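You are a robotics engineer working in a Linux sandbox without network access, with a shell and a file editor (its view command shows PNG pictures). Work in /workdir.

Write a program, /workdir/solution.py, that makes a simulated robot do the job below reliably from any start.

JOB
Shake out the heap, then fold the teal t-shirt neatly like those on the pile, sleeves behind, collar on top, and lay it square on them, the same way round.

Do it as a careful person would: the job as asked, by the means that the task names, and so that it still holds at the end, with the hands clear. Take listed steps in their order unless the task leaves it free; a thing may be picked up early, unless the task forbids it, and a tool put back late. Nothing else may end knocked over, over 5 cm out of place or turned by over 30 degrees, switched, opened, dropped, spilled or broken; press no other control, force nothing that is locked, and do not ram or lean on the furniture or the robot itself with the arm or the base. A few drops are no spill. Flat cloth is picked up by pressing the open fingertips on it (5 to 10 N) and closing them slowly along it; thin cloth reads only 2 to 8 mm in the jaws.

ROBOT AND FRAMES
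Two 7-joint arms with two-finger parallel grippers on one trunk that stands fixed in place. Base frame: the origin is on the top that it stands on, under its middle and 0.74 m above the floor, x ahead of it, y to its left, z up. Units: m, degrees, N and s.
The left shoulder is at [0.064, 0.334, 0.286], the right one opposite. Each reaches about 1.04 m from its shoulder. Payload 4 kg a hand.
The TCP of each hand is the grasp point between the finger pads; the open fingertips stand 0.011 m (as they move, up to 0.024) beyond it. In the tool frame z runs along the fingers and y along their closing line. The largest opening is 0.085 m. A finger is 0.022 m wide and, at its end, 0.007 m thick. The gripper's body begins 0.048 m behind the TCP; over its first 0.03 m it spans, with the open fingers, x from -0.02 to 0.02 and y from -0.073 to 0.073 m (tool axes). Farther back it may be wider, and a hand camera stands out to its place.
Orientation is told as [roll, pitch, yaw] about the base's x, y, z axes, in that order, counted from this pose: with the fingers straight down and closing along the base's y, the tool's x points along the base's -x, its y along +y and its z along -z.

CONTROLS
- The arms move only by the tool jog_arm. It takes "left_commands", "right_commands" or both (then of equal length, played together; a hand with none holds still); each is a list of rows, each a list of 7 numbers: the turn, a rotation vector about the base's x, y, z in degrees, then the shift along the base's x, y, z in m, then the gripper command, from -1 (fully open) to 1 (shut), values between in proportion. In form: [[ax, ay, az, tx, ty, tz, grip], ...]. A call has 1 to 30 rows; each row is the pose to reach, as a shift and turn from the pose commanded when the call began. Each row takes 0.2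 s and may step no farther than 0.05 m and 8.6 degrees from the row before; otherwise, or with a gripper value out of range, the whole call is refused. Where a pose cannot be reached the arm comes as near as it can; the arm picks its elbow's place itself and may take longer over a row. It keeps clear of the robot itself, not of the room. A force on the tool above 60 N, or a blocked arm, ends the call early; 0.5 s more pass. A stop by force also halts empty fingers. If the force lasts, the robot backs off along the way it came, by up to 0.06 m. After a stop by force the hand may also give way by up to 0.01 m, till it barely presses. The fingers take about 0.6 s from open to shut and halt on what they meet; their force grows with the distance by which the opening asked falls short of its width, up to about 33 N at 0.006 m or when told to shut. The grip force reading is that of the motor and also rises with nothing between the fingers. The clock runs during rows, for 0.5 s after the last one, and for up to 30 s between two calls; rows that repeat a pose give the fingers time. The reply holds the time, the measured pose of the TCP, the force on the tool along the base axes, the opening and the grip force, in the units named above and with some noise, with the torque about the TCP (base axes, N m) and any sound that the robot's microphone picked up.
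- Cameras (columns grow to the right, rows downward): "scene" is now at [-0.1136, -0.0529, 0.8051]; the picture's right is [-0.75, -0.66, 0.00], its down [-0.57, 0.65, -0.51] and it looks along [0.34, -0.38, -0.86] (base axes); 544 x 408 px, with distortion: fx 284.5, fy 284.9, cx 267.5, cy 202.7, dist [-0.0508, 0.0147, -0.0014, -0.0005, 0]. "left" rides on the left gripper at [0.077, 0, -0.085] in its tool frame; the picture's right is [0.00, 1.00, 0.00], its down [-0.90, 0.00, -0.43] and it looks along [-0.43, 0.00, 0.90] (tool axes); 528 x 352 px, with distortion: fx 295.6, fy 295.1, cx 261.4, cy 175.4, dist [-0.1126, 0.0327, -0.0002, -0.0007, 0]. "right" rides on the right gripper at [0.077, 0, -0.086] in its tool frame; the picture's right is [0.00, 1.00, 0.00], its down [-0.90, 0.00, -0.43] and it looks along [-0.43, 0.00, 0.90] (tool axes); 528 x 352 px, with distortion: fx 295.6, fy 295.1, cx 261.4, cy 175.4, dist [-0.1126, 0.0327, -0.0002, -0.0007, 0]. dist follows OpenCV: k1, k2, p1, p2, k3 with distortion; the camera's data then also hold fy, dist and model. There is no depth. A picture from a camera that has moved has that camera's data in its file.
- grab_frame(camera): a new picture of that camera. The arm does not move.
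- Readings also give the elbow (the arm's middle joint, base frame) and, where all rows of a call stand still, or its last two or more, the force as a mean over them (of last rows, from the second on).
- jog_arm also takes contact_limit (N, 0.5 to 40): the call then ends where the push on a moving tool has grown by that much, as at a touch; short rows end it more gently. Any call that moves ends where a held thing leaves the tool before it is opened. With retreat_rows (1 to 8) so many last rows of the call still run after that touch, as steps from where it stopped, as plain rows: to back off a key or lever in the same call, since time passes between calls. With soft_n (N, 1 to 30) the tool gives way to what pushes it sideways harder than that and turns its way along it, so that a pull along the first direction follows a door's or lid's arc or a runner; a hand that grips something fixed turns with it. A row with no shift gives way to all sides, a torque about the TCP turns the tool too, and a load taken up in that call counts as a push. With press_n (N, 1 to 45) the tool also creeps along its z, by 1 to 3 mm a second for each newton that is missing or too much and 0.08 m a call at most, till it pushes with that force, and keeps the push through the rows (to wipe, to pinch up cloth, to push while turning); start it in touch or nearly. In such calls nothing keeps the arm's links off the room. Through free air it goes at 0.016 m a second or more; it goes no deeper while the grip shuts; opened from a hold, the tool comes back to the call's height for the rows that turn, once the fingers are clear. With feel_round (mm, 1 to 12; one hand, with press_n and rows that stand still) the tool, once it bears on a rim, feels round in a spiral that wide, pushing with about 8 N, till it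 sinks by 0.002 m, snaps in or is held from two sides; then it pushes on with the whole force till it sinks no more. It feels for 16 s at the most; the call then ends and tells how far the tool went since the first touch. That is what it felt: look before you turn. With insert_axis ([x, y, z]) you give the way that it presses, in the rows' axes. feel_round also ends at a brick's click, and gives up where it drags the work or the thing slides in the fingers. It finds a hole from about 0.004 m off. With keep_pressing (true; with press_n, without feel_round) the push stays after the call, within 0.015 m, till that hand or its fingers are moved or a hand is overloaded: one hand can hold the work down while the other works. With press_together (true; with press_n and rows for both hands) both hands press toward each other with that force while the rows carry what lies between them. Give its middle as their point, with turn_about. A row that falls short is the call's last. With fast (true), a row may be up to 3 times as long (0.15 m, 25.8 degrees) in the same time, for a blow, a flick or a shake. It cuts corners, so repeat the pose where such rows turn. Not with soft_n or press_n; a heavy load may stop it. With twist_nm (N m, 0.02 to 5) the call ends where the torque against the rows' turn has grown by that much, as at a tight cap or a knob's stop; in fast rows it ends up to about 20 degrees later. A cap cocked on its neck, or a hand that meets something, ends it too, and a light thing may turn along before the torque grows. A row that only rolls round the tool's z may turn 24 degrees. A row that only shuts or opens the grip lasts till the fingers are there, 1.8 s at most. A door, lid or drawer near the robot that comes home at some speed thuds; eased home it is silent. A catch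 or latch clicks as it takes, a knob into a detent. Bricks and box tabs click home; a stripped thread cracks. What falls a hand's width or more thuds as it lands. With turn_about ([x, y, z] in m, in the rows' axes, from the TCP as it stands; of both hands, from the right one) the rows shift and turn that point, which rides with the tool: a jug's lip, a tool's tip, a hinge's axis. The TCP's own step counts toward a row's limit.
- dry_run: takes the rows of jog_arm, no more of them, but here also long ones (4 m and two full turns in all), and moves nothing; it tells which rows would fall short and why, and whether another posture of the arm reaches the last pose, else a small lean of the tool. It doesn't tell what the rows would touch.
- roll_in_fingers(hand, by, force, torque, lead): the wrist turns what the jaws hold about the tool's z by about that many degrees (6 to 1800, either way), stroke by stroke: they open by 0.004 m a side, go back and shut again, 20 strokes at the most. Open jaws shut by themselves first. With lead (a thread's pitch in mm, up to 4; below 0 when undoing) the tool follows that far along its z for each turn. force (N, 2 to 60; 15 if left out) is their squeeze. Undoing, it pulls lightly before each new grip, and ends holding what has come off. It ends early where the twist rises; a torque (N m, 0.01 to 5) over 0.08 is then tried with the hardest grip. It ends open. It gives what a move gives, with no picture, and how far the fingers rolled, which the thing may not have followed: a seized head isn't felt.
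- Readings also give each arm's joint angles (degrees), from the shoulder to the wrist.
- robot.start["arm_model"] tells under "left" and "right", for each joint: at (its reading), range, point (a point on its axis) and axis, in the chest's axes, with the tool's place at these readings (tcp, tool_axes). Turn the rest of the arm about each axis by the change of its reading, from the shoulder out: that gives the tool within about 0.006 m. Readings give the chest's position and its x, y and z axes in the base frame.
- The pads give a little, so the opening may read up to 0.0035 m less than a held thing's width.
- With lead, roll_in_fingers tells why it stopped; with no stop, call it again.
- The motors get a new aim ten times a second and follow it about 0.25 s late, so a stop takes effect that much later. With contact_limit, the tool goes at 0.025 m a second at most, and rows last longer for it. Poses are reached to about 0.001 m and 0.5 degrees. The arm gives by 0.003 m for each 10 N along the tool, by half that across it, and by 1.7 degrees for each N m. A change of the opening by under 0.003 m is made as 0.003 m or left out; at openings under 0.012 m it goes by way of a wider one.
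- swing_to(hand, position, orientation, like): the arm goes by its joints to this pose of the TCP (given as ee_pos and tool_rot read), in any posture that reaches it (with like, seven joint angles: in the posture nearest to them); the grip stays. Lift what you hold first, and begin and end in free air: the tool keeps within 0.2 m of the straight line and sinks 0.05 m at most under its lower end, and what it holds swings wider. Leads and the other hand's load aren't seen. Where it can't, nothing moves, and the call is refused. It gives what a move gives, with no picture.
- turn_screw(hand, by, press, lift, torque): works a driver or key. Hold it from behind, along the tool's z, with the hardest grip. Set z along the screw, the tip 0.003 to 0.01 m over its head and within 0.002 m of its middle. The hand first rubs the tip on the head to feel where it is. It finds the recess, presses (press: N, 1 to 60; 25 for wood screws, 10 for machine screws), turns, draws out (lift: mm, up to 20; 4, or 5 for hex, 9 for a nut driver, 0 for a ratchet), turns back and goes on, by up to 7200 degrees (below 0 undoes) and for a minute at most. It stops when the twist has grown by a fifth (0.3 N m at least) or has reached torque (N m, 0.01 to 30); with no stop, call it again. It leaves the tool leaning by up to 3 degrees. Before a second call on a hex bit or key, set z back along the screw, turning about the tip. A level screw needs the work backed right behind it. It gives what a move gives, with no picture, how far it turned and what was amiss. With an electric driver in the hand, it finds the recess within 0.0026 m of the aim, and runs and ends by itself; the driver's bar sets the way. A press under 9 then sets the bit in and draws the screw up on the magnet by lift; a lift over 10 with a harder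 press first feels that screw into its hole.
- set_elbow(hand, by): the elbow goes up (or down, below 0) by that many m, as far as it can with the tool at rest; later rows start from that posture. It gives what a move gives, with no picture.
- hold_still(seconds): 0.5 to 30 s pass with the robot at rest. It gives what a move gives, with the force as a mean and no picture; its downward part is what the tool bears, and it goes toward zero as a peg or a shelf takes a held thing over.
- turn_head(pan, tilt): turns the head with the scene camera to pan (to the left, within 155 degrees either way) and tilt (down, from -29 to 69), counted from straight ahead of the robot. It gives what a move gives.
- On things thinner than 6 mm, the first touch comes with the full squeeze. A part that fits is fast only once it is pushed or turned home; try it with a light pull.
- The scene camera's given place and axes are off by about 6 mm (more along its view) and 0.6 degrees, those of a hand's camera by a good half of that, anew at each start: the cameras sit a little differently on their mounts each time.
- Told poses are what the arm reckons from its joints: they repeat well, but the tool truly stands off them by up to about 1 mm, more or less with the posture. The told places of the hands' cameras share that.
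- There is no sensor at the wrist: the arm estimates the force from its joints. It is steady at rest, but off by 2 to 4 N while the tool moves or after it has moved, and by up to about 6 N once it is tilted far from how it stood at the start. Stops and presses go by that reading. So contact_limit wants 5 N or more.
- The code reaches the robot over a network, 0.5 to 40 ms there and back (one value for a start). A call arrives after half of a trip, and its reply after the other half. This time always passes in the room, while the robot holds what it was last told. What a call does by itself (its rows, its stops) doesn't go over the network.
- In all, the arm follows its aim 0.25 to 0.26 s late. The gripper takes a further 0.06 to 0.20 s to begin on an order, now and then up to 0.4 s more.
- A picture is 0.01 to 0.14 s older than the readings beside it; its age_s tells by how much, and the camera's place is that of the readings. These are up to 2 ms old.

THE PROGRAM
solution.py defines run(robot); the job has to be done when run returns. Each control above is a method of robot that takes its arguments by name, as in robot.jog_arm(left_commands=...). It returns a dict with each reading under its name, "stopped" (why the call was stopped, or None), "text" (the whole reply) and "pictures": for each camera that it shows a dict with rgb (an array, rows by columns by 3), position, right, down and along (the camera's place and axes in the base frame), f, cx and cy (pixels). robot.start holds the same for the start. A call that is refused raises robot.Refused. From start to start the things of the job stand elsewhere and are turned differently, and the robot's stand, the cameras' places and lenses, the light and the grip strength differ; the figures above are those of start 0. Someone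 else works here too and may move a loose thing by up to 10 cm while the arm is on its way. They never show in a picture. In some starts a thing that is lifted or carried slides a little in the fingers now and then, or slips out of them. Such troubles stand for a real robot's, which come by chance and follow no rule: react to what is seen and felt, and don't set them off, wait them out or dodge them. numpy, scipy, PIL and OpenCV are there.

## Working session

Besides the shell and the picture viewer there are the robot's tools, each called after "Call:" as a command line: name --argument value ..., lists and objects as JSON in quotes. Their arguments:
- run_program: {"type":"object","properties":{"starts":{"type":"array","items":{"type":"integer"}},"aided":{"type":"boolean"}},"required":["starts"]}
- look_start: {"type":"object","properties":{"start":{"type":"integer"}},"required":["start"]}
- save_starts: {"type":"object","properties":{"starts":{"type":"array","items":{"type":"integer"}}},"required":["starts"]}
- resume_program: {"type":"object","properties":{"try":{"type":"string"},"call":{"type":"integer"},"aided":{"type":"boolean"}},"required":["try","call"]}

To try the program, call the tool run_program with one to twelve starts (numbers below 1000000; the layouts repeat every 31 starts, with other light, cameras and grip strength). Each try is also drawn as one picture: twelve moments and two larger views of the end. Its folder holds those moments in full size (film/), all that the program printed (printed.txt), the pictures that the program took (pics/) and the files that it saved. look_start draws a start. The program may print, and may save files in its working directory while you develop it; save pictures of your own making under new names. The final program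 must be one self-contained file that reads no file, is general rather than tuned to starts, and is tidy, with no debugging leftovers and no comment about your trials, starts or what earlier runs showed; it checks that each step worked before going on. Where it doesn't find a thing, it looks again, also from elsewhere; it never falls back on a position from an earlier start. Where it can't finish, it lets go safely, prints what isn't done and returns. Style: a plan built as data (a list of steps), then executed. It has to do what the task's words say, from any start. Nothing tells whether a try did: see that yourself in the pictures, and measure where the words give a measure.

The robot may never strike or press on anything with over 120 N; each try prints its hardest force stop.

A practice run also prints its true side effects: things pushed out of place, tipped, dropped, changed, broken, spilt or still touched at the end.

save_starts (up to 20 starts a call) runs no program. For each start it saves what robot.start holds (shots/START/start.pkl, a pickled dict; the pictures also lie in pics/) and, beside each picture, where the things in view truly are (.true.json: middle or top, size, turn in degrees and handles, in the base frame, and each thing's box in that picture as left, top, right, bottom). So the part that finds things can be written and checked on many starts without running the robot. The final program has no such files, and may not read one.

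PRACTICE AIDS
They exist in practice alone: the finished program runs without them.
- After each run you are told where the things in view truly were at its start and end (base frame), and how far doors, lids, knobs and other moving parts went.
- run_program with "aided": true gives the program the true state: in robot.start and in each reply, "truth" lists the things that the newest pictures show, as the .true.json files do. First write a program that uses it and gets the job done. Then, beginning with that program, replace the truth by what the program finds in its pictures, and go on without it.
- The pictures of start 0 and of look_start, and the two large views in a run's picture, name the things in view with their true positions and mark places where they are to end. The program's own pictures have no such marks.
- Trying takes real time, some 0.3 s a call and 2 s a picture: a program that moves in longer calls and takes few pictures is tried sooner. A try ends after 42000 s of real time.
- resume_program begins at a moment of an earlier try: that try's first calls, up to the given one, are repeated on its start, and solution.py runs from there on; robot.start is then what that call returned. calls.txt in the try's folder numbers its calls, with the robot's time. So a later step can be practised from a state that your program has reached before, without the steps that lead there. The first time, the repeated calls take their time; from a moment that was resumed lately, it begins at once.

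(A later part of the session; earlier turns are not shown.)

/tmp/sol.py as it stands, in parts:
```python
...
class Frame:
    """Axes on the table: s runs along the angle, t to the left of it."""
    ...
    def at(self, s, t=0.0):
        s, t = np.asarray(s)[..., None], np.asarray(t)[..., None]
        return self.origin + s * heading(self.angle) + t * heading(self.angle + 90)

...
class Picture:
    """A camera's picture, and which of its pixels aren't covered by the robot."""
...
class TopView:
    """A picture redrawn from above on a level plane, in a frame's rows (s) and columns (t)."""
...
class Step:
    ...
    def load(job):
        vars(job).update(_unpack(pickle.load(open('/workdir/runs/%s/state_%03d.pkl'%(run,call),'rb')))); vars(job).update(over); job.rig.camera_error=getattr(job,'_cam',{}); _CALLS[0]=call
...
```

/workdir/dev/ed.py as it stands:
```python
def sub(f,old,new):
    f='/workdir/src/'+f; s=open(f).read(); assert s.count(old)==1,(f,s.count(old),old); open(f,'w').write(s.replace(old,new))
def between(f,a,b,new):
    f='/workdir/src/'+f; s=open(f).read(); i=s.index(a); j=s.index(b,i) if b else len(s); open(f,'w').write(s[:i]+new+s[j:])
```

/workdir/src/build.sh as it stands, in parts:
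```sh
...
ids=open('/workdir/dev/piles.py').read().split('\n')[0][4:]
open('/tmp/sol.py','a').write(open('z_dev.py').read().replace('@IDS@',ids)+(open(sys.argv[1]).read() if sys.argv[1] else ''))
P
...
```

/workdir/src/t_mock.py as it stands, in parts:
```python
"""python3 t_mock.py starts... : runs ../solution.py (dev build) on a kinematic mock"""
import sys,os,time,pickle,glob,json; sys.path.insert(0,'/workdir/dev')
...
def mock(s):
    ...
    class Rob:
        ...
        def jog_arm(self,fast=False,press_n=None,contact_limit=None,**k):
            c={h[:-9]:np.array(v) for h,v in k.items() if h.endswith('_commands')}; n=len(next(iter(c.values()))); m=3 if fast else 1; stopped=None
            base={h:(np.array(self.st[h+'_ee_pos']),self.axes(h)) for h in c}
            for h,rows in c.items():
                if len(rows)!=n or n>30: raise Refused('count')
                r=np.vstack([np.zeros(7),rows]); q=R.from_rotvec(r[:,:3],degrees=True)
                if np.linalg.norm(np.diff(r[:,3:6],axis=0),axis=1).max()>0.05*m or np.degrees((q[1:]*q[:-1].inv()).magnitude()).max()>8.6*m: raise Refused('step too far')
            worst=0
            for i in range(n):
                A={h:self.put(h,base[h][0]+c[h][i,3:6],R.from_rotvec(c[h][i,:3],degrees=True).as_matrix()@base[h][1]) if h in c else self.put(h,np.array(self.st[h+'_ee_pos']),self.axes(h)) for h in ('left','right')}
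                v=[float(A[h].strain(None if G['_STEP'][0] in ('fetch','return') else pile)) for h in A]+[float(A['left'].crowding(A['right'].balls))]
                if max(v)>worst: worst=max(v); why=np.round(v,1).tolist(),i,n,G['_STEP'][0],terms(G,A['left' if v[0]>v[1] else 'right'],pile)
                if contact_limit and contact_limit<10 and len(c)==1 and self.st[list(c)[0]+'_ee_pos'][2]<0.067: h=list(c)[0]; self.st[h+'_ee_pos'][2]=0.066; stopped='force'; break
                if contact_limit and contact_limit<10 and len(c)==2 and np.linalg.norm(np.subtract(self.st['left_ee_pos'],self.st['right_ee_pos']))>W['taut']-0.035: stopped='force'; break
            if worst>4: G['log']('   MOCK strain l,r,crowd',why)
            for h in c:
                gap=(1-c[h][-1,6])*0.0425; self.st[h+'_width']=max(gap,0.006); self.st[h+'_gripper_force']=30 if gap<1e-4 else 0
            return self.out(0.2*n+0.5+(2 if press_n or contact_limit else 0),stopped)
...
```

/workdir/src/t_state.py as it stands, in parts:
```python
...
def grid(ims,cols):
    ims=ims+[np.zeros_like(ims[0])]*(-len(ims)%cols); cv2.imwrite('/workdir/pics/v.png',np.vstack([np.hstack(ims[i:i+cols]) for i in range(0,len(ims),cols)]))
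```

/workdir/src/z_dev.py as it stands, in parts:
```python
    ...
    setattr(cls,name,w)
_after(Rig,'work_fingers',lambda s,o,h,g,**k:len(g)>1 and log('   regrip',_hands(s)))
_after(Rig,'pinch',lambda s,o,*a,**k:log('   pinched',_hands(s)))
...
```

Call:
run_program --starts '[625,633,642,647,637,628,640,634,636,646,621,638]' --aided true

```text
start 625: the program crashed; ended at 146 s after 45 calls; force stops 0; side effects: class tee is still touched; picture: runs/036_start625/film.png
truly, at the start (base frame, m): teal t-shirt middle [0.587, 0.054, 0.031], its own corners (two of the hem, then the upper outer ends) [[0.573, 0.13, 0.001], [0.589, 0.059, 0.002], [0.491, -0.006, 0.001], [0.657, 0.114, 0.001]], the middle of its top edge [0.571, -0.033, 0.005], 21% lying open; folded teal t-shirt middle [0.596, -0.239, 0.031], turned 180.0 degrees; folded teal t-shirt middle [0.586, -0.238, 0.01], turned 177.0 degrees
truly, at the end (base frame, m): teal t-shirt middle [0.586, 0.055, 0.03], its own corners (two of the hem, then the upper outer ends) [[0.573, 0.131, 0.002], [0.589, 0.06, 0.002], [0.495, -0.01, 0.007], [0.654, 0.116, 0.012]], the middle of its top edge [0.57, -0.034, 0.005], 18% lying open; folded teal t-shirt middle [0.586, -0.238, 0.01], turned 177.0 degrees; folded teal t-shirt middle [0.596, -0.239, 0.031], turned 180.0 degrees
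Traceback (most recent call last):
  File "solution.py", line 2020, in run
    try: _run(robot)
         ~~~~^^^^^^^
  File "solution.py", line 1882, in run
    attempt(job, step)
    ~~~~~~~^^^^^^^^^^^
  File "solution.py", line 1871, in attempt
    step.action(job, *step.arguments)
    ~~~~~~~~~~~^^^^^^^^^^^^^^^^^^^^^^
  File "solution.py", line 2006, in act
    try: return getattr(job,name)(*a)
                ~~~~~~~~~~~~~~~~~^^^^
  File "solution.py", line 1656, in shake_out
    self.shake_by(self.farthest_corners(view, shirt), self.shaken_lay)
    ~~~~~~~~~~~~~^^^^^^^^^^^^^^^^^^^^^^^^^^^^^^^^^^^^^^^^^^^^^^^^^^^^^
  File "solution.py", line 1575, in shake_by
    self.shake_and_lay(*min(options, key=lambda option: option[0].cost + option[1].cost))
    ~~~~~~~~~~~~~~~~~~^^^^^^^^^^^^^^^^^^^^^^^^^^^^^^^^^^^^^^^^^^^^^^^^^^^^^^^^^^^^^^^^^^^
  File "solution.py", line 2056, in _sal2
    if lay.width!=HEM_HOLD: return _sal(self,lay,route,lift_count)
                                   ~~~~^^^^^^^^^^^^^^^^^^^^^^^^^^^
  File "solution.py", line 1560, in shake_and_lay
    self.grasp(route)
    ~~~~~~~~~~^^^^^^^
  File "solution.py", line 1555, in grasp
    self.rig.pinch(route, firm)
    ~~~~~~~~~~~~~~^^^^^^^^^^^^^
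  File "solution.py", line 1932, in w
    out=g(self,*a,**k); f(self,out,*a,**k); return out
  File "solution.py", line 535, in pinch
    self.work_fingers(weak, [0.0, 0.011, 0.0], rise)
    ~~~~~~~~~~~~~~~~~^^^^^^^^^^^^^^^^^^^^^^^^^^^^^^^
  File "solution.py", line 1932, in w
    out=g(self,*a,**k); f(self,out,*a,**k); return out
                        ~^^^^^^^^^^^^^^^^^
TypeError: <lambda>() takes 4 positional arguments but 5 were given

start 633: the program crashed; ended at 266 s after 101 calls; force stops 0; side effects: class tee is still touched; picture: runs/036_start633/film.png
truly, at the start (base frame, m): teal t-shirt middle [0.509, 0.074, 0.031], its own corners (two of the hem, then the upper outer ends) [[0.5, 0.151, 0.001], [0.511, 0.079, 0.002], [0.409, 0.02, 0.001], [0.583, 0.13, 0.001]], the middle of its top edge [0.488, -0.012, 0.005], 20% lying open; folded teal t-shirt middle [0.578, -0.238, 0.031], turned -179.0 degrees; folded teal t-shirt middle [0.569, -0.237, 0.01], turned 178.0 degrees
truly, at the end (base frame, m): teal t-shirt middle [0.361, 0.046, 0.005], its own corners (two of the hem, then the upper outer ends) [[0.527, 0.239, 0.018], [0.596, -0.034, 0.02], [0.32, -0.205, 0.002], [0.224, 0.216, 0.008]], the middle of its top edge [0.167, -0.012, 0.002], 91% lying open; folded teal t-shirt middle [0.569, -0.237, 0.01], turned 178.0 degrees; folded teal t-shirt middle [0.578, -0.238, 0.031], turned -179.0 degrees
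Traceback (most recent call last):
  File "solution.py", line 2020, in run
    try: _run(robot)
         ~~~~^^^^^^^
  File "solution.py", line 1882, in run
    attempt(job, step)
    ~~~~~~~^^^^^^^^^^^
  File "solution.py", line 1871, in attempt
    step.action(job, *step.arguments)
    ~~~~~~~~~~~^^^^^^^^^^^^^^^^^^^^^^
  File "solution.py", line 2006, in act
    try: return getattr(job,name)(*a)
                ~~~~~~~~~~~~~~~~~^^^^
  File "solution.py", line 1669, in spread
    self.taut = self.shake_and_lay(lay, route, count) / lay.width
                ~~~~~~~~~~~~~~~~~~^^^^^^^^^^^^^^^^^^^
  File "solution.py", line 2058, in _sal2
    self.grasp(route); _trace(rig,'pinched',f)
    ~~~~~~~~~~^^^^^^^
  File "solution.py", line 1555, in grasp
    self.rig.pinch(route, firm)
    ~~~~~~~~~~~~~~^^^^^^^^^^^^^
  File "solution.py", line 1932, in w
    out=g(self,*a,**k); f(self,out,*a,**k); return out
  File "solution.py", line 535, in pinch
    self.work_fingers(weak, [0.0, 0.011, 0.0], rise)
    ~~~~~~~~~~~~~~~~~^^^^^^^^^^^^^^^^^^^^^^^^^^^^^^^
  File "solution.py", line 1932, in w
    out=g(self,*a,**k); f(self,out,*a,**k); return out
                        ~^^^^^^^^^^^^^^^^^
TypeError: <lambda>() takes 4 positional arguments but 5 were given

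start 642: the program crashed; ended at 140 s after 45 calls; force stops 0; side effects: class tee is still touched; picture: runs/036_start642/film.png
truly, at the start (base frame, m): teal t-shirt middle [0.607, 0.056, 0.031], its own corners (two of the hem, then the upper outer ends) [[0.61, 0.134, 0.001], [0.61, 0.061, 0.002], [0.5, 0.018, 0.001], [0.688, 0.1, 0.001]], the middle of its top edge [0.572, -0.025, 0.005], 20% lying open; folded teal t-shirt middle [0.459, -0.221, 0.031], turned -172.0 degrees; folded teal t-shirt middle [0.456, -0.223, 0.01], turned -175.0 degrees
truly, at the end (base frame, m): teal t-shirt middle [0.606, 0.057, 0.03], its own corners (two of the hem, then the upper outer ends) [[0.61, 0.134, 0.002], [0.61, 0.061, 0.002], [0.5, 0.013, 0.008], [0.69, 0.105, 0.011]], the middle of its top edge [0.571, -0.025, 0.005], 19% lying open; folded teal t-shirt middle [0.456, -0.223, 0.01], turned -175.0 degrees; folded teal t-shirt middle [0.459, -0.221, 0.031], turned -172.0 degrees
Traceback (most recent call last):
  File "solution.py", line 2020, in run
    try: _run(robot)
         ~~~~^^^^^^^
  File "solution.py", line 1882, in run
    attempt(job, step)
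    ~~~~~~~^^^^^^^^^^^
  File "solution.py", line 1871, in attempt
    step.action(job, *step.arguments)
    ~~~~~~~~~~~^^^^^^^^^^^^^^^^^^^^^^
  File "solution.py", line 2006, in act
    try: return getattr(job,name)(*a)
                ~~~~~~~~~~~~~~~~~^^^^
  File "solution.py", line 1656, in shake_out
    self.shake_by(self.farthest_corners(view, shirt), self.shaken_lay)
    ~~~~~~~~~~~~~^^^^^^^^^^^^^^^^^^^^^^^^^^^^^^^^^^^^^^^^^^^^^^^^^^^^^
  File "solution.py", line 1575, in shake_by
    self.shake_and_lay(*min(options, key=lambda option: option[0].cost + option[1].cost))
    ~~~~~~~~~~~~~~~~~~^^^^^^^^^^^^^^^^^^^^^^^^^^^^^^^^^^^^^^^^^^^^^^^^^^^^^^^^^^^^^^^^^^^
  File "solution.py", line 2056, in _sal2
    if lay.width!=HEM_HOLD: return _sal(self,lay,route,lift_count)
                                   ~~~~^^^^^^^^^^^^^^^^^^^^^^^^^^^
  File "solution.py", line 1560, in shake_and_lay
    self.grasp(route)
    ~~~~~~~~~~^^^^^^^
  File "solution.py", line 1555, in grasp
    self.rig.pinch(route, firm)
    ~~~~~~~~~~~~~~^^^^^^^^^^^^^
  File "solution.py", line 1932, in w
    out=g(self,*a,**k); f(self,out,*a,**k); return out
  File "solution.py", line 535, in pinch
    self.work_fingers(weak, [0.0, 0.011, 0.0], rise)
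    ~~~~~~~~~~~~~~~~~^^^^^^^^^^^^^^^^^^^^^^^^^^^^^^^
  File "solution.py", line 1932, in w
    out=g(self,*a,**k); f(self,out,*a,**k); return out
                        ~^^^^^^^^^^^^^^^^^
TypeError: <lambda>() takes 4 positional arguments but 5 were given

start 647: the program ran to its end; ended at 464 s after 190 calls; force stops 0; side effects: none; picture: runs/036_start647/film.png
truly, at the start (base frame, m): teal t-shirt middle [0.618, 0.065, 0.031], its own corners (two of the hem, then the upper outer ends) [[0.608, 0.143, 0.001], [0.62, 0.071, 0.002], [0.519, 0.01, 0.001], [0.691, 0.122, 0.001]], the middle of its top edge [0.597, -0.02, 0.005], 20% lying open; folded teal t-shirt middle [0.538, -0.21, 0.031], turned -172.0 degrees; folded teal t-shirt middle [0.535, -0.212, 0.01], turned -175.0 degrees
truly, at the end (base frame, m): teal t-shirt middle [0.528, -0.198, 0.055], its own corners (two of the hem, then the upper outer ends) [[0.574, -0.238, 0.058], [0.494, -0.243, 0.048], [0.474, -0.268, 0.042], [0.539, -0.246, 0.049]], the middle of its top edge [0.542, -0.33, 0.039], 32% lying open; folded teal t-shirt middle [0.538, -0.21, 0.031], turned -172.0 degrees; folded teal t-shirt middle [0.535, -0.212, 0.01], turned -175.0 degrees

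start 637: the program crashed; ended at 203 s after 68 calls; force stops 0; side effects: class tee is still touched; picture: runs/036_start637/film.png
truly, at the start (base frame, m): teal t-shirt middle [0.523, 0.077, 0.031], its own corners (two of the hem, then the upper outer ends) [[0.525, 0.155, 0.001], [0.526, 0.082, 0.002], [0.416, 0.038, 0.001], [0.604, 0.122, 0.001]], the middle of its top edge [0.489, -0.004, 0.005], 20% lying open; folded teal t-shirt middle [0.503, -0.241, 0.031], turned 176.0 degrees; folded teal t-shirt middle [0.49, -0.239, 0.01], turned 173.0 degrees
truly, at the end (base frame, m): teal t-shirt middle [0.409, -0.013, 0.014], its own corners (two of the hem, then the upper outer ends) [[0.418, 0.228, 0.004], [0.227, -0.007, 0.006], [0.325, -0.182, 0.001], [0.535, 0.051, 0.014]], the middle of its top edge [0.408, -0.138, 0.011], 52% lying open; folded teal t-shirt middle [0.491, -0.24, 0.01], turned 173.0 degrees; folded teal t-shirt middle [0.507, -0.244, 0.031], turned 176.0 degrees; red class paint pot middle [-0.142, -0.13, 0.022], turned 180.0 degrees; green rinsing cup middle [-0.135, -0.2, 0.03], turned 180.0 degrees
Traceback (most recent call last):
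  File "solution.py", line 2020, in run
    try: _run(robot)
         ~~~~^^^^^^^
  File "solution.py", line 1882, in run
    attempt(job, step)
    ~~~~~~~^^^^^^^^^^^
  File "solution.py", line 1871, in attempt
    step.action(job, *step.arguments)
    ~~~~~~~~~~~^^^^^^^^^^^^^^^^^^^^^^
  File "solution.py", line 2006, in act
    try: return getattr(job,name)(*a)
                ~~~~~~~~~~~~~~~~~^^^^
  File "solution.py", line 1669, in spread
    self.taut = self.shake_and_lay(lay, route, count) / lay.width
                ~~~~~~~~~~~~~~~~~~^^^^^^^^^^^^^^^^^^^
  File "solution.py", line 2058, in _sal2
    self.grasp(route); _trace(rig,'pinched',f)
    ~~~~~~~~~~^^^^^^^
  File "solution.py", line 1555, in grasp
    self.rig.pinch(route, firm)
    ~~~~~~~~~~~~~~^^^^^^^^^^^^^
  File "solution.py", line 1932, in w
    out=g(self,*a,**k); f(self,out,*a,**k); return out
  File "solution.py", line 535, in pinch
    self.work_fingers(weak, [0.0, 0.011, 0.0], rise)
    ~~~~~~~~~~~~~~~~~^^^^^^^^^^^^^^^^^^^^^^^^^^^^^^^
  File "solution.py", line 1932, in w
    out=g(self,*a,**k); f(self,out,*a,**k); return out
                        ~^^^^^^^^^^^^^^^^^
TypeError: <lambda>() takes 4 positional arguments but 5 were given

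start 628: the program crashed; ended at 144 s after 45 calls; force stops 0; side effects: class tee is still touched; picture: runs/036_start628/film.png
truly, at the start (base frame, m): teal t-shirt middle [0.497, 0.089, 0.031], its own corners (two of the hem, then the upper outer ends) [[0.483, 0.166, 0.001], [0.499, 0.095, 0.002], [0.401, 0.029, 0.001], [0.567, 0.15, 0.001]], the middle of its top edge [0.481, 0.002, 0.005], 20% lying open; folded teal t-shirt middle [0.472, -0.235, 0.031], turned 179.0 degrees; folded teal t-shirt middle [0.462, -0.233, 0.01], turned 176.0 degrees
truly, at the end (base frame, m): teal t-shirt middle [0.496, 0.089, 0.03], its own corners (two of the hem, then the upper outer ends) [[0.483, 0.166, 0.002], [0.499, 0.095, 0.002], [0.409, 0.029, 0.002], [0.563, 0.151, 0.013]], the middle of its top edge [0.48, 0.002, 0.005], 19% lying open; folded teal t-shirt middle [0.462, -0.233, 0.01], turned 176.0 degrees; folded teal t-shirt middle [0.472, -0.235, 0.031], turned 179.0 degrees
Traceback (most recent call last):
  File "solution.py", line 2020, in run
    try: _run(robot)
         ~~~~^^^^^^^
  File "solution.py", line 1882, in run
    attempt(job, step)
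    ~~~~~~~^^^^^^^^^^^
  File "solution.py", line 1871, in attempt
    step.action(job, *step.arguments)
    ~~~~~~~~~~~^^^^^^^^^^^^^^^^^^^^^^
  File "solution.py", line 2006, in act
    try: return getattr(job,name)(*a)
                ~~~~~~~~~~~~~~~~~^^^^
  File "solution.py", line 1656, in shake_out
    self.shake_by(self.farthest_corners(view, shirt), self.shaken_lay)
    ~~~~~~~~~~~~~^^^^^^^^^^^^^^^^^^^^^^^^^^^^^^^^^^^^^^^^^^^^^^^^^^^^^
  File "solution.py", line 1575, in shake_by
    self.shake_and_lay(*min(options, key=lambda option: option[0].cost + option[1].cost))
    ~~~~~~~~~~~~~~~~~~^^^^^^^^^^^^^^^^^^^^^^^^^^^^^^^^^^^^^^^^^^^^^^^^^^^^^^^^^^^^^^^^^^^
  File "solution.py", line 2056, in _sal2
    if lay.width!=HEM_HOLD: return _sal(self,lay,route,lift_count)
                                   ~~~~^^^^^^^^^^^^^^^^^^^^^^^^^^^
  File "solution.py", line 1560, in shake_and_lay
    self.grasp(route)
    ~~~~~~~~~~^^^^^^^
  File "solution.py", line 1555, in grasp
    self.rig.pinch(route, firm)
    ~~~~~~~~~~~~~~^^^^^^^^^^^^^
  File "solution.py", line 1932, in w
    out=g(self,*a,**k); f(self,out,*a,**k); return out
  File "solution.py", line 535, in pinch
    self.work_fingers(weak, [0.0, 0.011, 0.0], rise)
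    ~~~~~~~~~~~~~~~~~^^^^^^^^^^^^^^^^^^^^^^^^^^^^^^^
  File "solution.py", line 1932, in w
    out=g(self,*a,**k); f(self,out,*a,**k); return out
                        ~^^^^^^^^^^^^^^^^^
TypeError: <lambda>() takes 4 positional arguments but 5 were given

start 640: the program crashed; ended at 381 s after 150 calls; force stops 0; side effects: class tee is still touched; picture: runs/036_start640/film.png
truly, at the start (base frame, m): teal t-shirt middle [0.489, 0.089, 0.031], its own corners (two of the hem, then the upper outer ends) [[0.467, 0.164, 0.001], [0.491, 0.095, 0.002], [0.4, 0.019, 0.001], [0.553, 0.157, 0.001]], the middle of its top edge [0.482, 0.002, 0.005], 20% lying open; folded teal t-shirt middle [0.424, -0.227, 0.031], turned -171.0 degrees; folded teal t-shirt middle [0.422, -0.229, 0.01], turned -173.0 degrees
truly, at the end (base frame, m): teal t-shirt middle [0.291, 0.044, 0.008], its own corners (two of the hem, then the upper outer ends) [[0.516, 0.105, 0.015], [0.516, 0.066, 0.016], [0.207, 0.019, 0.04], [0.214, 0.025, 0.011]], the middle of its top edge [0.103, 0.017, 0.009], 45% lying open; folded teal t-shirt middle [0.422, -0.229, 0.01], turned -173.0 degrees; folded teal t-shirt middle [0.425, -0.227, 0.031], turned -171.0 degrees; red class paint pot middle [-0.242, -0.13, 0.022], turned -180.0 degrees
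Traceback (most recent call last):
  File "solution.py", line 2020, in run
    try: _run(robot)
         ~~~~^^^^^^^
  File "solution.py", line 1882, in run
    attempt(job, step)
    ~~~~~~~^^^^^^^^^^^
  File "solution.py", line 1871, in attempt
    step.action(job, *step.arguments)
    ~~~~~~~~~~~^^^^^^^^^^^^^^^^^^^^^^
  File "solution.py", line 2006, in act
    try: return getattr(job,name)(*a)
                ~~~~~~~~~~~~~~~~~^^^^
  File "solution.py", line 1746, in fold_half
    self.run_tracks(half_tracks(self.flat, shoulders, self.pile))
    ~~~~~~~~~~~~~~~^^^^^^^^^^^^^^^^^^^^^^^^^^^^^^^^^^^^^^^^^^^^^^
  File "solution.py", line 1579, in run_tracks
    self.grasp(route, firm)
    ~~~~~~~~~~^^^^^^^^^^^^^
  File "solution.py", line 1555, in grasp
    self.rig.pinch(route, firm)
    ~~~~~~~~~~~~~~^^^^^^^^^^^^^
  File "solution.py", line 1932, in w
    out=g(self,*a,**k); f(self,out,*a,**k); return out
  File "solution.py", line 535, in pinch
    self.work_fingers(weak, [0.0, 0.011, 0.0], rise)
    ~~~~~~~~~~~~~~~~~^^^^^^^^^^^^^^^^^^^^^^^^^^^^^^^
  File "solution.py", line 1932, in w
    out=g(self,*a,**k); f(self,out,*a,**k); return out
                        ~^^^^^^^^^^^^^^^^^
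TypeError: <lambda>() takes 4 positional arguments but 5 were given

start 634: the program crashed; ended at 169 s after 49 calls; force stops 0; side effects: class tee is still touched; picture: runs/036_start634/film.png
truly, at the start (base frame, m): teal t-shirt middle [0.206, 0.43, 0.031], its own corners (two of the hem, then the upper outer ends) [[0.128, 0.426, 0.001], [0.201, 0.433, 0.002], [0.253, 0.327, 0.001], [0.154, 0.507, 0.001]], the middle of its top edge [0.29, 0.403, 0.005], 20% lying open; folded teal t-shirt middle [0.476, 0.386, 0.031], turned -91.0 degrees; folded teal t-shirt middle [0.474, 0.376, 0.01], turned -93.0 degrees; green rinsing cup middle [0.45, -0.285, 0.03], turned -90.0 degrees; red class paint pot middle [0.38, -0.292, 0.022], turned -90.0 degrees; white class paint pot middle [0.32, -0.292, 0.022], turned -90.0 degrees
truly, at the end (base frame, m): teal t-shirt middle [0.206, 0.428, 0.03], its own corners (two of the hem, then the upper outer ends) [[0.128, 0.426, 0.002], [0.201, 0.433, 0.002], [0.258, 0.333, 0.007], [0.154, 0.504, 0.011]], the middle of its top edge [0.29, 0.401, 0.005], 18% lying open; folded teal t-shirt middle [0.474, 0.377, 0.01], turned -93.0 degrees; folded teal t-shirt middle [0.476, 0.386, 0.031], turned -91.0 degrees
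Traceback (most recent call last):
  File "solution.py", line 2020, in run
    try: _run(robot)
         ~~~~^^^^^^^
  File "solution.py", line 1882, in run
    attempt(job, step)
    ~~~~~~~^^^^^^^^^^^
  File "solution.py", line 1871, in attempt
    step.action(job, *step.arguments)
    ~~~~~~~~~~~^^^^^^^^^^^^^^^^^^^^^^
  File "solution.py", line 2006, in act
    try: return getattr(job,name)(*a)
                ~~~~~~~~~~~~~~~~~^^^^
  File "solution.py", line 1656, in shake_out
    self.shake_by(self.farthest_corners(view, shirt), self.shaken_lay)
    ~~~~~~~~~~~~~^^^^^^^^^^^^^^^^^^^^^^^^^^^^^^^^^^^^^^^^^^^^^^^^^^^^^
  File "solution.py", line 1575, in shake_by
    self.shake_and_lay(*min(options, key=lambda option: option[0].cost + option[1].cost))
    ~~~~~~~~~~~~~~~~~~^^^^^^^^^^^^^^^^^^^^^^^^^^^^^^^^^^^^^^^^^^^^^^^^^^^^^^^^^^^^^^^^^^^
  File "solution.py", line 2056, in _sal2
    if lay.width!=HEM_HOLD: return _sal(self,lay,route,lift_count)
                                   ~~~~^^^^^^^^^^^^^^^^^^^^^^^^^^^
  File "solution.py", line 1560, in shake_and_lay
    self.grasp(route)
    ~~~~~~~~~~^^^^^^^
  File "solution.py", line 1555, in grasp
    self.rig.pinch(route, firm)
    ~~~~~~~~~~~~~~^^^^^^^^^^^^^
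  File "solution.py", line 1932, in w
    out=g(self,*a,**k); f(self,out,*a,**k); return out
  File "solution.py", line 535, in pinch
    self.work_fingers(weak, [0.0, 0.011, 0.0], rise)
    ~~~~~~~~~~~~~~~~~^^^^^^^^^^^^^^^^^^^^^^^^^^^^^^^
  File "solution.py", line 1932, in w
    out=g(self,*a,**k); f(self,out,*a,**k); return out
                        ~^^^^^^^^^^^^^^^^^
TypeError: <lambda>() takes 4 positional arguments but 5 were given

start 636: the program crashed; ended at 334 s after 130 calls; force stops 0; side effects: class tee is still touched; picture: runs/036_start636/film.png
truly, at the start (base frame, m): teal t-shirt middle [0.142, 0.108, 0.031], its own corners (two of the hem, then the upper outer ends) [[0.086, 0.162, 0.001], [0.141, 0.114, 0.002], [0.099, 0.003, 0.001], [0.164, 0.198, 0.001]], the middle of its top edge [0.179, 0.028, 0.005], 20% lying open; folded teal t-shirt middle [0.372, -0.097, 0.031], turned -142.0 degrees; folded teal t-shirt middle [0.36, -0.106, 0.01], turned -145.0 degrees
truly, at the end (base frame, m): teal t-shirt middle [0.329, -0.074, 0.035], its own corners (two of the hem, then the upper outer ends) [[0.462, -0.228, 0.013], [0.409, -0.291, 0.007], [0.301, 0.003, 0.051], [0.289, 0.065, 0.025]], the middle of its top edge [0.222, 0.051, 0.011], 45% lying open; folded teal t-shirt middle [0.36, -0.106, 0.01], turned -145.0 degrees; folded teal t-shirt middle [0.372, -0.097, 0.031], turned -142.0 degrees
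Traceback (most recent call last):
  File "solution.py", line 2020, in run
    try: _run(robot)
         ~~~~^^^^^^^
  File "solution.py", line 1882, in run
    attempt(job, step)
    ~~~~~~~^^^^^^^^^^^
  File "solution.py", line 1871, in attempt
    step.action(job, *step.arguments)
    ~~~~~~~~~~~^^^^^^^^^^^^^^^^^^^^^^
  File "solution.py", line 2006, in act
    try: return getattr(job,name)(*a)
                ~~~~~~~~~~~~~~~~~^^^^
  File "solution.py", line 1746, in fold_half
    self.run_tracks(half_tracks(self.flat, shoulders, self.pile))
    ~~~~~~~~~~~~~~~^^^^^^^^^^^^^^^^^^^^^^^^^^^^^^^^^^^^^^^^^^^^^^
  File "solution.py", line 1579, in run_tracks
    self.grasp(route, firm)
    ~~~~~~~~~~^^^^^^^^^^^^^
  File "solution.py", line 1555, in grasp
    self.rig.pinch(route, firm)
    ~~~~~~~~~~~~~~^^^^^^^^^^^^^
  File "solution.py", line 1932, in w
    out=g(self,*a,**k); f(self,out,*a,**k); return out
  File "solution.py", line 535, in pinch
    self.work_fingers(weak, [0.0, 0.011, 0.0], rise)
    ~~~~~~~~~~~~~~~~~^^^^^^^^^^^^^^^^^^^^^^^^^^^^^^^
  File "solution.py", line 1932, in w
    out=g(self,*a,**k); f(self,out,*a,**k); return out
                        ~^^^^^^^^^^^^^^^^^
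TypeError: <lambda>() takes 4 positional arguments but 5 were given

start 646: the program ran to its end; ended at 412 s after 154 calls; force stops 0; side effects: none; picture: runs/036_start646/film.png
truly, at the start (base frame, m): teal t-shirt middle [0.157, 0.122, 0.031], its own corners (two of the hem, then the upper outer ends) [[0.12, 0.19, 0.001], [0.157, 0.128, 0.002], [0.084, 0.035, 0.001], [0.205, 0.201, 0.001]], the middle of its top edge [0.168, 0.034, 0.005], 20% lying open; folded teal t-shirt middle [0.349, -0.104, 0.031], turned -127.0 degrees; folded teal t-shirt middle [0.348, -0.108, 0.01], turned -130.0 degrees
truly, at the end (base frame, m): teal t-shirt middle [0.336, -0.096, 0.057], its own corners (two of the hem, then the upper outer ends) [[0.385, -0.116, 0.048], [0.38, -0.141, 0.051], [0.349, -0.105, 0.048], [0.371, -0.099, 0.067]], the middle of its top edge [0.444, -0.171, 0.042], 28% lying open

start 621: the program crashed; ended at 152 s after 49 calls; force stops 0; side effects: class tee is still touched; picture: runs/036_start621/film.png
truly, at the start (base frame, m): teal t-shirt middle [0.184, 0.133, 0.031], its own corners (two of the hem, then the upper outer ends) [[0.118, 0.176, 0.001], [0.181, 0.139, 0.002], [0.162, 0.022, 0.001], [0.188, 0.226, 0.001]], the middle of its top edge [0.236, 0.062, 0.005], 20% lying open; folded teal t-shirt middle [0.359, -0.109, 0.031], turned -137.0 degrees; folded teal t-shirt middle [0.35, -0.116, 0.01], turned -140.0 degrees
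truly, at the end (base frame, m): teal t-shirt middle [0.183, 0.134, 0.027], its own corners (two of the hem, then the upper outer ends) [[0.118, 0.176, 0.002], [0.181, 0.138, 0.001], [0.165, 0.025, 0.004], [0.186, 0.227, 0.003]], the middle of its top edge [0.235, 0.059, 0.005], 20% lying open; folded teal t-shirt middle [0.35, -0.116, 0.01], turned -140.0 degrees; folded teal t-shirt middle [0.359, -0.109, 0.031], turned -137.0 degrees
Traceback (most recent call last):
  File "solution.py", line 2020, in run
    try: _run(robot)
         ~~~~^^^^^^^
  File "solution.py", line 1882, in run
    attempt(job, step)
    ~~~~~~~^^^^^^^^^^^
  File "solution.py", line 1871, in attempt
    step.action(job, *step.arguments)
    ~~~~~~~~~~~^^^^^^^^^^^^^^^^^^^^^^
  File "solution.py", line 2006, in act
    try: return getattr(job,name)(*a)
                ~~~~~~~~~~~~~~~~~^^^^
  File "solution.py", line 1656, in shake_out
    self.shake_by(self.farthest_corners(view, shirt), self.shaken_lay)
    ~~~~~~~~~~~~~^^^^^^^^^^^^^^^^^^^^^^^^^^^^^^^^^^^^^^^^^^^^^^^^^^^^^
  File "solution.py", line 1575, in shake_by
    self.shake_and_lay(*min(options, key=lambda option: option[0].cost + option[1].cost))
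    ~~~~~~~~~~~~~~~~~~^^^^^^^^^^^^^^^^^^^^^^^^^^^^^^^^^^^^^^^^^^^^^^^^^^^^^^^^^^^^^^^^^^^
  File "solution.py", line 2056, in _sal2
    if lay.width!=HEM_HOLD: return _sal(self,lay,route,lift_count)
                                   ~~~~^^^^^^^^^^^^^^^^^^^^^^^^^^^
  File "solution.py", line 1560, in shake_and_lay
    self.grasp(route)
    ~~~~~~~~~~^^^^^^^
  File "solution.py", line 1555, in grasp
    self.rig.pinch(route, firm)
    ~~~~~~~~~~~~~~^^^^^^^^^^^^^
  File "solution.py", line 1932, in w
    out=g(self,*a,**k); f(self,out,*a,**k); return out
  File "solution.py", line 535, in pinch
    self.work_fingers(weak, [0.0, 0.011, 0.0], rise)
    ~~~~~~~~~~~~~~~~~^^^^^^^^^^^^^^^^^^^^^^^^^^^^^^^
  File "solution.py", line 1932, in w
    out=g(self,*a,**k); f(self,out,*a,**k); return out
                        ~^^^^^^^^^^^^^^^^^
TypeError: <lambda>() takes 4 positional arguments but 5 were given

start 638: the program crashed; ended at 154 s after 49 calls; force stops 0; side effects: class tee is still touched; picture: runs/036_start638/film.png
truly, at the start (base frame, m): teal t-shirt middle [0.152, 0.143, 0.031], its own corners (two of the hem, then the upper outer ends) [[0.082, 0.178, 0.001], [0.149, 0.148, 0.002], [0.141, 0.03, 0.001], [0.146, 0.235, 0.001]], the middle of its top edge [0.21, 0.077, 0.005], 21% lying open; folded teal t-shirt middle [0.385, -0.098, 0.031], turned -137.0 degrees; folded teal t-shirt middle [0.377, -0.104, 0.01], turned -139.0 degrees
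truly, at the end (base frame, m): teal t-shirt middle [0.151, 0.148, 0.025], its own corners (two of the hem, then the upper outer ends) [[0.081, 0.178, 0.002], [0.148, 0.147, 0.002], [0.145, 0.034, 0.002], [0.145, 0.236, 0.003]], the middle of its top edge [0.21, 0.076, 0.005], 20% lying open; folded teal t-shirt middle [0.377, -0.104, 0.01], turned -139.0 degrees; folded teal t-shirt middle [0.385, -0.098, 0.031], turned -137.0 degrees
Traceback (most recent call last):
  File "solution.py", line 2020, in run
    try: _run(robot)
         ~~~~^^^^^^^
  File "solution.py", line 1882, in run
    attempt(job, step)
    ~~~~~~~^^^^^^^^^^^
  File "solution.py", line 1871, in attempt
    step.action(job, *step.arguments)
    ~~~~~~~~~~~^^^^^^^^^^^^^^^^^^^^^^
  File "solution.py", line 2006, in act
    try: return getattr(job,name)(*a)
                ~~~~~~~~~~~~~~~~~^^^^
  File "solution.py", line 1656, in shake_out
    self.shake_by(self.farthest_corners(view, shirt), self.shaken_lay)
    ~~~~~~~~~~~~~^^^^^^^^^^^^^^^^^^^^^^^^^^^^^^^^^^^^^^^^^^^^^^^^^^^^^
  File "solution.py", line 1575, in shake_by
    self.shake_and_lay(*min(options, key=lambda option: option[0].cost + option[1].cost))
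    ~~~~~~~~~~~~~~~~~~^^^^^^^^^^^^^^^^^^^^^^^^^^^^^^^^^^^^^^^^^^^^^^^^^^^^^^^^^^^^^^^^^^^
  File "solution.py", line 2056, in _sal2
    if lay.width!=HEM_HOLD: return _sal(self,lay,route,lift_count)
                                   ~~~~^^^^^^^^^^^^^^^^^^^^^^^^^^^
  File "solution.py", line 1560, in shake_and_lay
    self.grasp(route)
    ~~~~~~~~~~^^^^^^^
  File "solution.py", line 1555, in grasp
    self.rig.pinch(route, firm)
    ~~~~~~~~~~~~~~^^^^^^^^^^^^^
  File "solution.py", line 1932, in w
    out=g(self,*a,**k); f(self,out,*a,**k); return out
  File "solution.py", line 535, in pinch
    self.work_fingers(weak, [0.0, 0.011, 0.0], rise)
    ~~~~~~~~~~~~~~~~~^^^^^^^^^^^^^^^^^^^^^^^^^^^^^^^
  File "solution.py", line 1932, in w
    out=g(self,*a,**k); f(self,out,*a,**k); return out
                        ~^^^^^^^^^^^^^^^^^
TypeError: <lambda>() takes 4 positional arguments but 5 were given
```

```bash
cd /workdir/src; export PYTHONPATH=.:../dev:$PYTHONPATH; python3 - <<'E'
from ed import *
sub('z_dev.py',"lambda s,o,h,g,**k:len(g)>1","lambda s,o,h,g,*a,**k:len(g)>1")
sub('t_mock.py',"self.st[h+'_gripper_force']=30 if gap<1e-4 else 0","self.st[h+'_gripper_force']=(5 if press_n else 30) if gap<1e-4 else 0")
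E
for r in 633 647 640 636 646; do echo == $r; grep -E "variant|trace|FULL|RESULT|TROUBLE" ../runs/036_start$r/log.txt | cut -c1-170; done
```

```text
== 633
   0.0     0 variant 13 {'first': 1, 'second': 1, 'n': 0}
 183.9   831    trace pinched hem(192 123 7) hem(75 -158 15) slv(283 -318 43) slv(444 38 16) neck(284 -88 2) open 0.64
 188.6   889    trace hung hem(117 165 453) hem(118 -159 458) slv(112 -141 111) slv(149 194 142) neck(112 7 43) open 0.13
 191.3   917    trace shaken hem(116 160 454) hem(119 -154 460) slv(83 -160 109) slv(104 193 139) neck(79 10 41) open 0.14
 196.4   976    trace laid1 hem(421 158 24) hem(419 -156 25) slv(107 -212 4) slv(149 184 9) neck(26 10 2) open 0.87
 200.6  1027    trace hung2 hem(-12 158 452) hem(-12 -156 456) slv(-44 -166 103) slv(4 199 129) neck(-58 13 38) open 0.15
 203.5  1057    trace shaken2 hem(-11 158 452) hem(-12 -156 456) slv(-34 -152 100) slv(7 188 125) neck(-38 13 35) open 0.13
 208.0  1108    trace laid2 hem(421 157 24) hem(419 -156 26) slv(116 -216 3) slv(152 193 8) neck(24 11 2) open 0.88
 222.4  1134    FULL 0.14
 222.4  1134 TROUBLE forced -> spread l w0.0301 g0 z0.175 F[-1.2, -0.1, -1.7] r w0.0851 g0 z0.451 F[1.3, 1.1, 0.7]
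    self.grasp(route); _trace(rig,'pinched',f)
== 647
   0.0     0 variant 27 {'first': 3, 'second': 1, 'n': 0}
 185.2   846    trace pinched hem(288 158 3) hem(40 -37 3) slv(162 -291 1) slv(466 -52 18) neck(248 -68 2) open 0.65
 190.2   909    trace hung hem(124 179 448) hem(122 -171 449) slv(110 -171 114) slv(116 177 128) neck(111 -5 48) open 0.12
 192.4   935    trace shaken hem(124 175 448) hem(121 -166 450) slv(136 -166 105) slv(140 184 123) neck(106 2 41) open 0.13
 194.7   963    trace shaken hem(124 174 448) hem(120 -166 450) slv(130 -168 104) slv(133 181 122) neck(98 3 41) open 0.12
 196.9   992    trace shaken hem(125 174 448) hem(120 -166 450) slv(128 -168 105) slv(133 186 120) neck(100 3 41) open 0.12
 201.9  1053    trace laid1 hem(423 173 19) hem(423 -167 15) slv(160 -208 1) slv(146 216 9) neck(32 -4 2) open 0.9
 206.1  1104    trace hung2 hem(-7 173 452) hem(-8 -170 446) slv(13 -144 101) slv(18 166 121) neck(-65 6 45) open 0.17
 209.2  1136    trace shaken2 hem(-7 172 452) hem(-8 -169 446) slv(-4 -141 99) slv(-1 146 119) neck(-93 5 52) open 0.21
 213.8  1196    trace laid2 hem(421 173 19) hem(423 -167 16) slv(150 -163 1) slv(145 163 8) neck(32 -3 3) open 0.89
 220.9  1215    FULL 0.156
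 220.9  1215 TROUBLE forced -> spread l w0.0851 g0 z0.461 F[2.0, 1.1, -0.7] r w0.0297 g0 z0.176 F[1.3, -0.2, 0.5]
 260.6  1275    trace pinched hem(457 140 21) hem(453 -159 9) slv(166 -168 1) slv(168 161 8) neck(54 -4 2) open 0.91
 266.7  1353    trace hung hem(130 163 466) hem(131 -168 453) slv(157 -168 112) slv(130 168 119) neck(139 -8 46) open 0.12
 269.1  1379    trace shaken hem(129 158 466) hem(130 -163 453) slv(147 -154 103) slv(155 140 113) neck(108 -7 42) open 0.11
 274.0  1437    trace laid3 hem(436 160 30) hem(433 -164 20) slv(134 -159 1) slv(129 151 7) neck(27 -10 2) open 0.92
 280.3  1451    FULL 0.16
 375.5  1735 TROUBLE the left hand caught no cloth -> None l w0.0000 g18 z0.029 F[1.7, 0.5, 7.1] r w0.0040 g22 z0.028 F[0.6, 1.3, 7.3]
 452.3  2116    RESULT (0.019, 0.014, -0.002, -1.0, 0.132)
== 640
   0.0     0 variant 20 {'first': 3, 'second': 1, 'n': 0}
 185.4   845    trace pinched hem(354 308 4) hem(150 70 7) slv(294 -156 2) slv(559 132 25) neck(356 82 7) open 0.64
 190.7   916    trace hung hem(123 174 450) hem(128 -164 452) slv(180 -165 124) slv(111 162 134) neck(113 -7 53) open 0.12
 193.1   947    trace shaken hem(124 169 450) hem(128 -159 451) slv(180 -155 117) slv(109 176 133) neck(121 -1 47) open 0.12
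 195.5   977    trace shaken hem(124 168 450) hem(128 -158 452) slv(174 -151 115) slv(103 174 133) neck(115 -2 47) open 0.11
 197.9  1007    trace shaken hem(124 168 450) hem(128 -158 452) slv(172 -147 115) slv(101 175 135) neck(111 -3 47) open 0.12
 202.9  1070    trace laid1 hem(424 170 15) hem(429 -160 20) slv(165 -162 1) slv(140 204 8) neck(36 -13 2) open 0.9
 207.1  1124    trace hung2 hem(-5 171 450) hem(-2 -161 451) slv(30 -151 113) slv(-40 186 135) neck(-15 -5 45) open 0.13
 209.7  1152    trace shaken2 hem(-5 170 450) hem(-2 -161 451) slv(40 -135 113) slv(-27 182 133) neck(-20 -6 49) open 0.13
 214.1  1212    trace laid2 hem(425 170 20) hem(429 -160 18) slv(160 -160 1) slv(142 205 8) neck(35 -13 2) open 0.9
 221.0  1232    FULL 0.155
 221.0  1232 TROUBLE forced -> spread l w0.0852 g0 z0.455 F[0.5, 2.2, -1.1] r w0.0300 g0 z0.176 F[0.5, 0.1, -0.8]
 254.0  1286    trace pinched hem(436 160 14) hem(435 -135 27) slv(168 -158 1) slv(164 215 8) neck(51 -3 2) open 0.89
 260.0  1373    trace hung hem(128 171 458) hem(129 -149 470) slv(152 -167 127) slv(135 182 152) neck(134 -7 62) open 0.11
 262.2  1401    trace shaken hem(128 166 457) hem(128 -144 470) slv(146 -165 124) slv(155 156 140) neck(133 -10 59) open 0.11
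 267.2  1461    trace laid3 hem(433 166 24) hem(437 -147 35) slv(160 -175 1) slv(157 157 9) neck(41 -12 2) open 0.89
 275.3  1482    FULL 0.162
== 636
   0.0     0 variant 16 {'first': 1, 'second': 1, 'n': 0}
 196.8   770    trace pinched hem(-17 117 11) hem(61 -158 13) slv(332 -138 8) slv(230 208 3) neck(174 33 43) open 0.6
 201.7   838    trace hung hem(118 159 456) hem(126 -163 458) slv(123 -149 127) slv(126 152 129) neck(111 -6 48) open 0.14
 204.4   872    trace shaken hem(118 155 457) hem(125 -158 458) slv(128 -168 124) slv(117 171 127) neck(91 -7 44) open 0.15
 209.8   945    trace laid1 hem(399 152 23) hem(408 -155 23) slv(170 -170 8) slv(131 180 -24) neck(22 0 2) open 0.78
 214.3  1016    trace hung2 hem(-12 155 457) hem(-4 -159 456) slv(-2 -168 120) slv(-16 206 122) neck(-50 -9 41) open 0.15
 217.0  1047    trace shaken2 hem(-12 156 458) hem(-5 -158 456) slv(-9 -165 120) slv(-33 178 111) neck(-48 -6 40) open 0.15
 221.7  1110    trace laid2 hem(397 152 21) hem(408 -155 23) slv(153 -178 10) slv(118 196 -43) neck(23 1 2) open 0.79
 246.3  1145    FULL 0.138
== 646
   0.0     0 variant 26 {'first': 1, 'second': 1, 'n': 0}
 218.5   796    trace pinched hem(89 -260 9) hem(382 -259 15) slv(453 0 7) slv(78 46 19) neck(243 -74 43) open 0.61
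 225.1   887    trace hung hem(119 167 456) hem(130 -155 462) slv(110 -170 139) slv(176 157 134) neck(118 -14 41) open 0.12
 227.8   918    trace shaken hem(118 161 456) hem(130 -150 461) slv(108 -157 136) slv(153 139 126) neck(111 -14 36) open 0.12
 232.9   986    trace laid1 hem(401 159 26) hem(414 -144 25) slv(145 -208 11) slv(141 147 10) neck(22 -4 2) open 0.81
 237.2  1046    trace hung2 hem(-10 163 458) hem(-1 -152 459) slv(-20 -186 128) slv(21 154 131) neck(-52 -9 38) open 0.16
 239.6  1072    trace shaken2 hem(-8 163 458) hem(0 -150 460) slv(-10 -185 125) slv(27 152 128) neck(-22 -9 34) open 0.12
 244.2  1131    trace laid2 hem(400 158 23) hem(414 -144 25) slv(139 -183 10) slv(141 159 9) neck(21 7 2) open 0.79
 256.1  1153    FULL 0.144
 397.7  1869    RESULT (0.009, 0.004, -0.002, 0.0, 0.129)
```

```bash
cd /workdir/src; export PYTHONPATH=.:../dev:$PYTHONPATH; cat t_state.py; cat > ../dev/tr.py <<'E'
from t_state import *
ims=[]
for r in sys.argv[1:]:
    row=[]
    for f in sorted(glob.glob('/workdir/runs/%s/s[0-9]*.pkl'%r)):
        d,(o,a)=pickle.load(open(f,'rb')); tag=f.split('_')[-1][:-4]; fr=Frame(o,a)
        P=Picture(d,np.zeros((0,3)),[],False)
        if tag.startswith(('laid','pinched')):
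            im=TopView(P,Frame(fr.at(0.23),a),0.008,half=0.29,cell=0.0022).rgb[::-1,::-1,::-1].astype(np.uint8).copy()
        else: continue
        cv2.putText(im,r[-3:]+tag,(2,12),0,0.45,(0,0,255),1); row.append(im)
    for f in sorted(glob.glob('/workdir/runs/%s/v*measure.png'%r)):
        im=cv2.imread(f)[60:-60,60:-60]; row.append(cv2.resize(im,row[0].shape[:2]))
    ims+=(row+[row[0]*0]*6)[:6]
grid(ims,6)
E
python3 ../dev/tr.py 036_start633 036_start647 036_start640 036_start636 036_start646
```

```text
"""helpers to load saved job states with the present source"""
import re,os
from t_lib import *
import dataclasses,t_lib
def _unpack(x):
    if isinstance(x,tuple) and x and isinstance(x[0],str) and x[0]=='DC':
        c=getattr(t_lib,x[1]); names={f.name for f in dataclasses.fields(c)}; return c(**{k:_unpack(x[2].get(k)) for k in names})
    if isinstance(x,tuple) and x and isinstance(x[0],str) and x[0]=='TV':
        p=Picture(x[1],BODY_BALLS[:1,:3],[0],False); p.clear=x[2].astype(np.float32); return TopView(p,_unpack(x[3]),x[4],x[5],x[6])
    if isinstance(x,dict): return {k:_unpack(v) for k,v in x.items()}
    if isinstance(x,list): return [_unpack(v) for v in x]
    return x
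def state(run,step,n=0):
    d=glob.glob(f'/workdir/runs/{run}')[0]; T=open(d+'/log.txt').read(); ms=list(re.finditer(r'STEP %s after call (\d+)'%step,T))
    if not ms: return None
    m=ms[n]; job=Job.__new__(Job); vars(job).update(_unpack(pickle.load(open(d+'/state_%03d.pkl'%int(m[1]),'rb'))))
    necks=re.findall(r'neck (\[.*?\])',T[:m.start()]); job.true_neck=np.array(json.loads(necks[-1])) if necks else None
    return job
def px(v,xy): return tuple(int(round((v.ticks[-1]-c)/v.cell)) for c in v.frame.of(xy)[::-1])
def grid(ims,cols):
    ims=ims+[np.zeros_like(ims[0])]*(-len(ims)%cols); cv2.imwrite('/workdir/pics/v.png',np.vstack([np.hstack(ims[i:i+cols]) for i in range(0,len(ims),cols)]))
```

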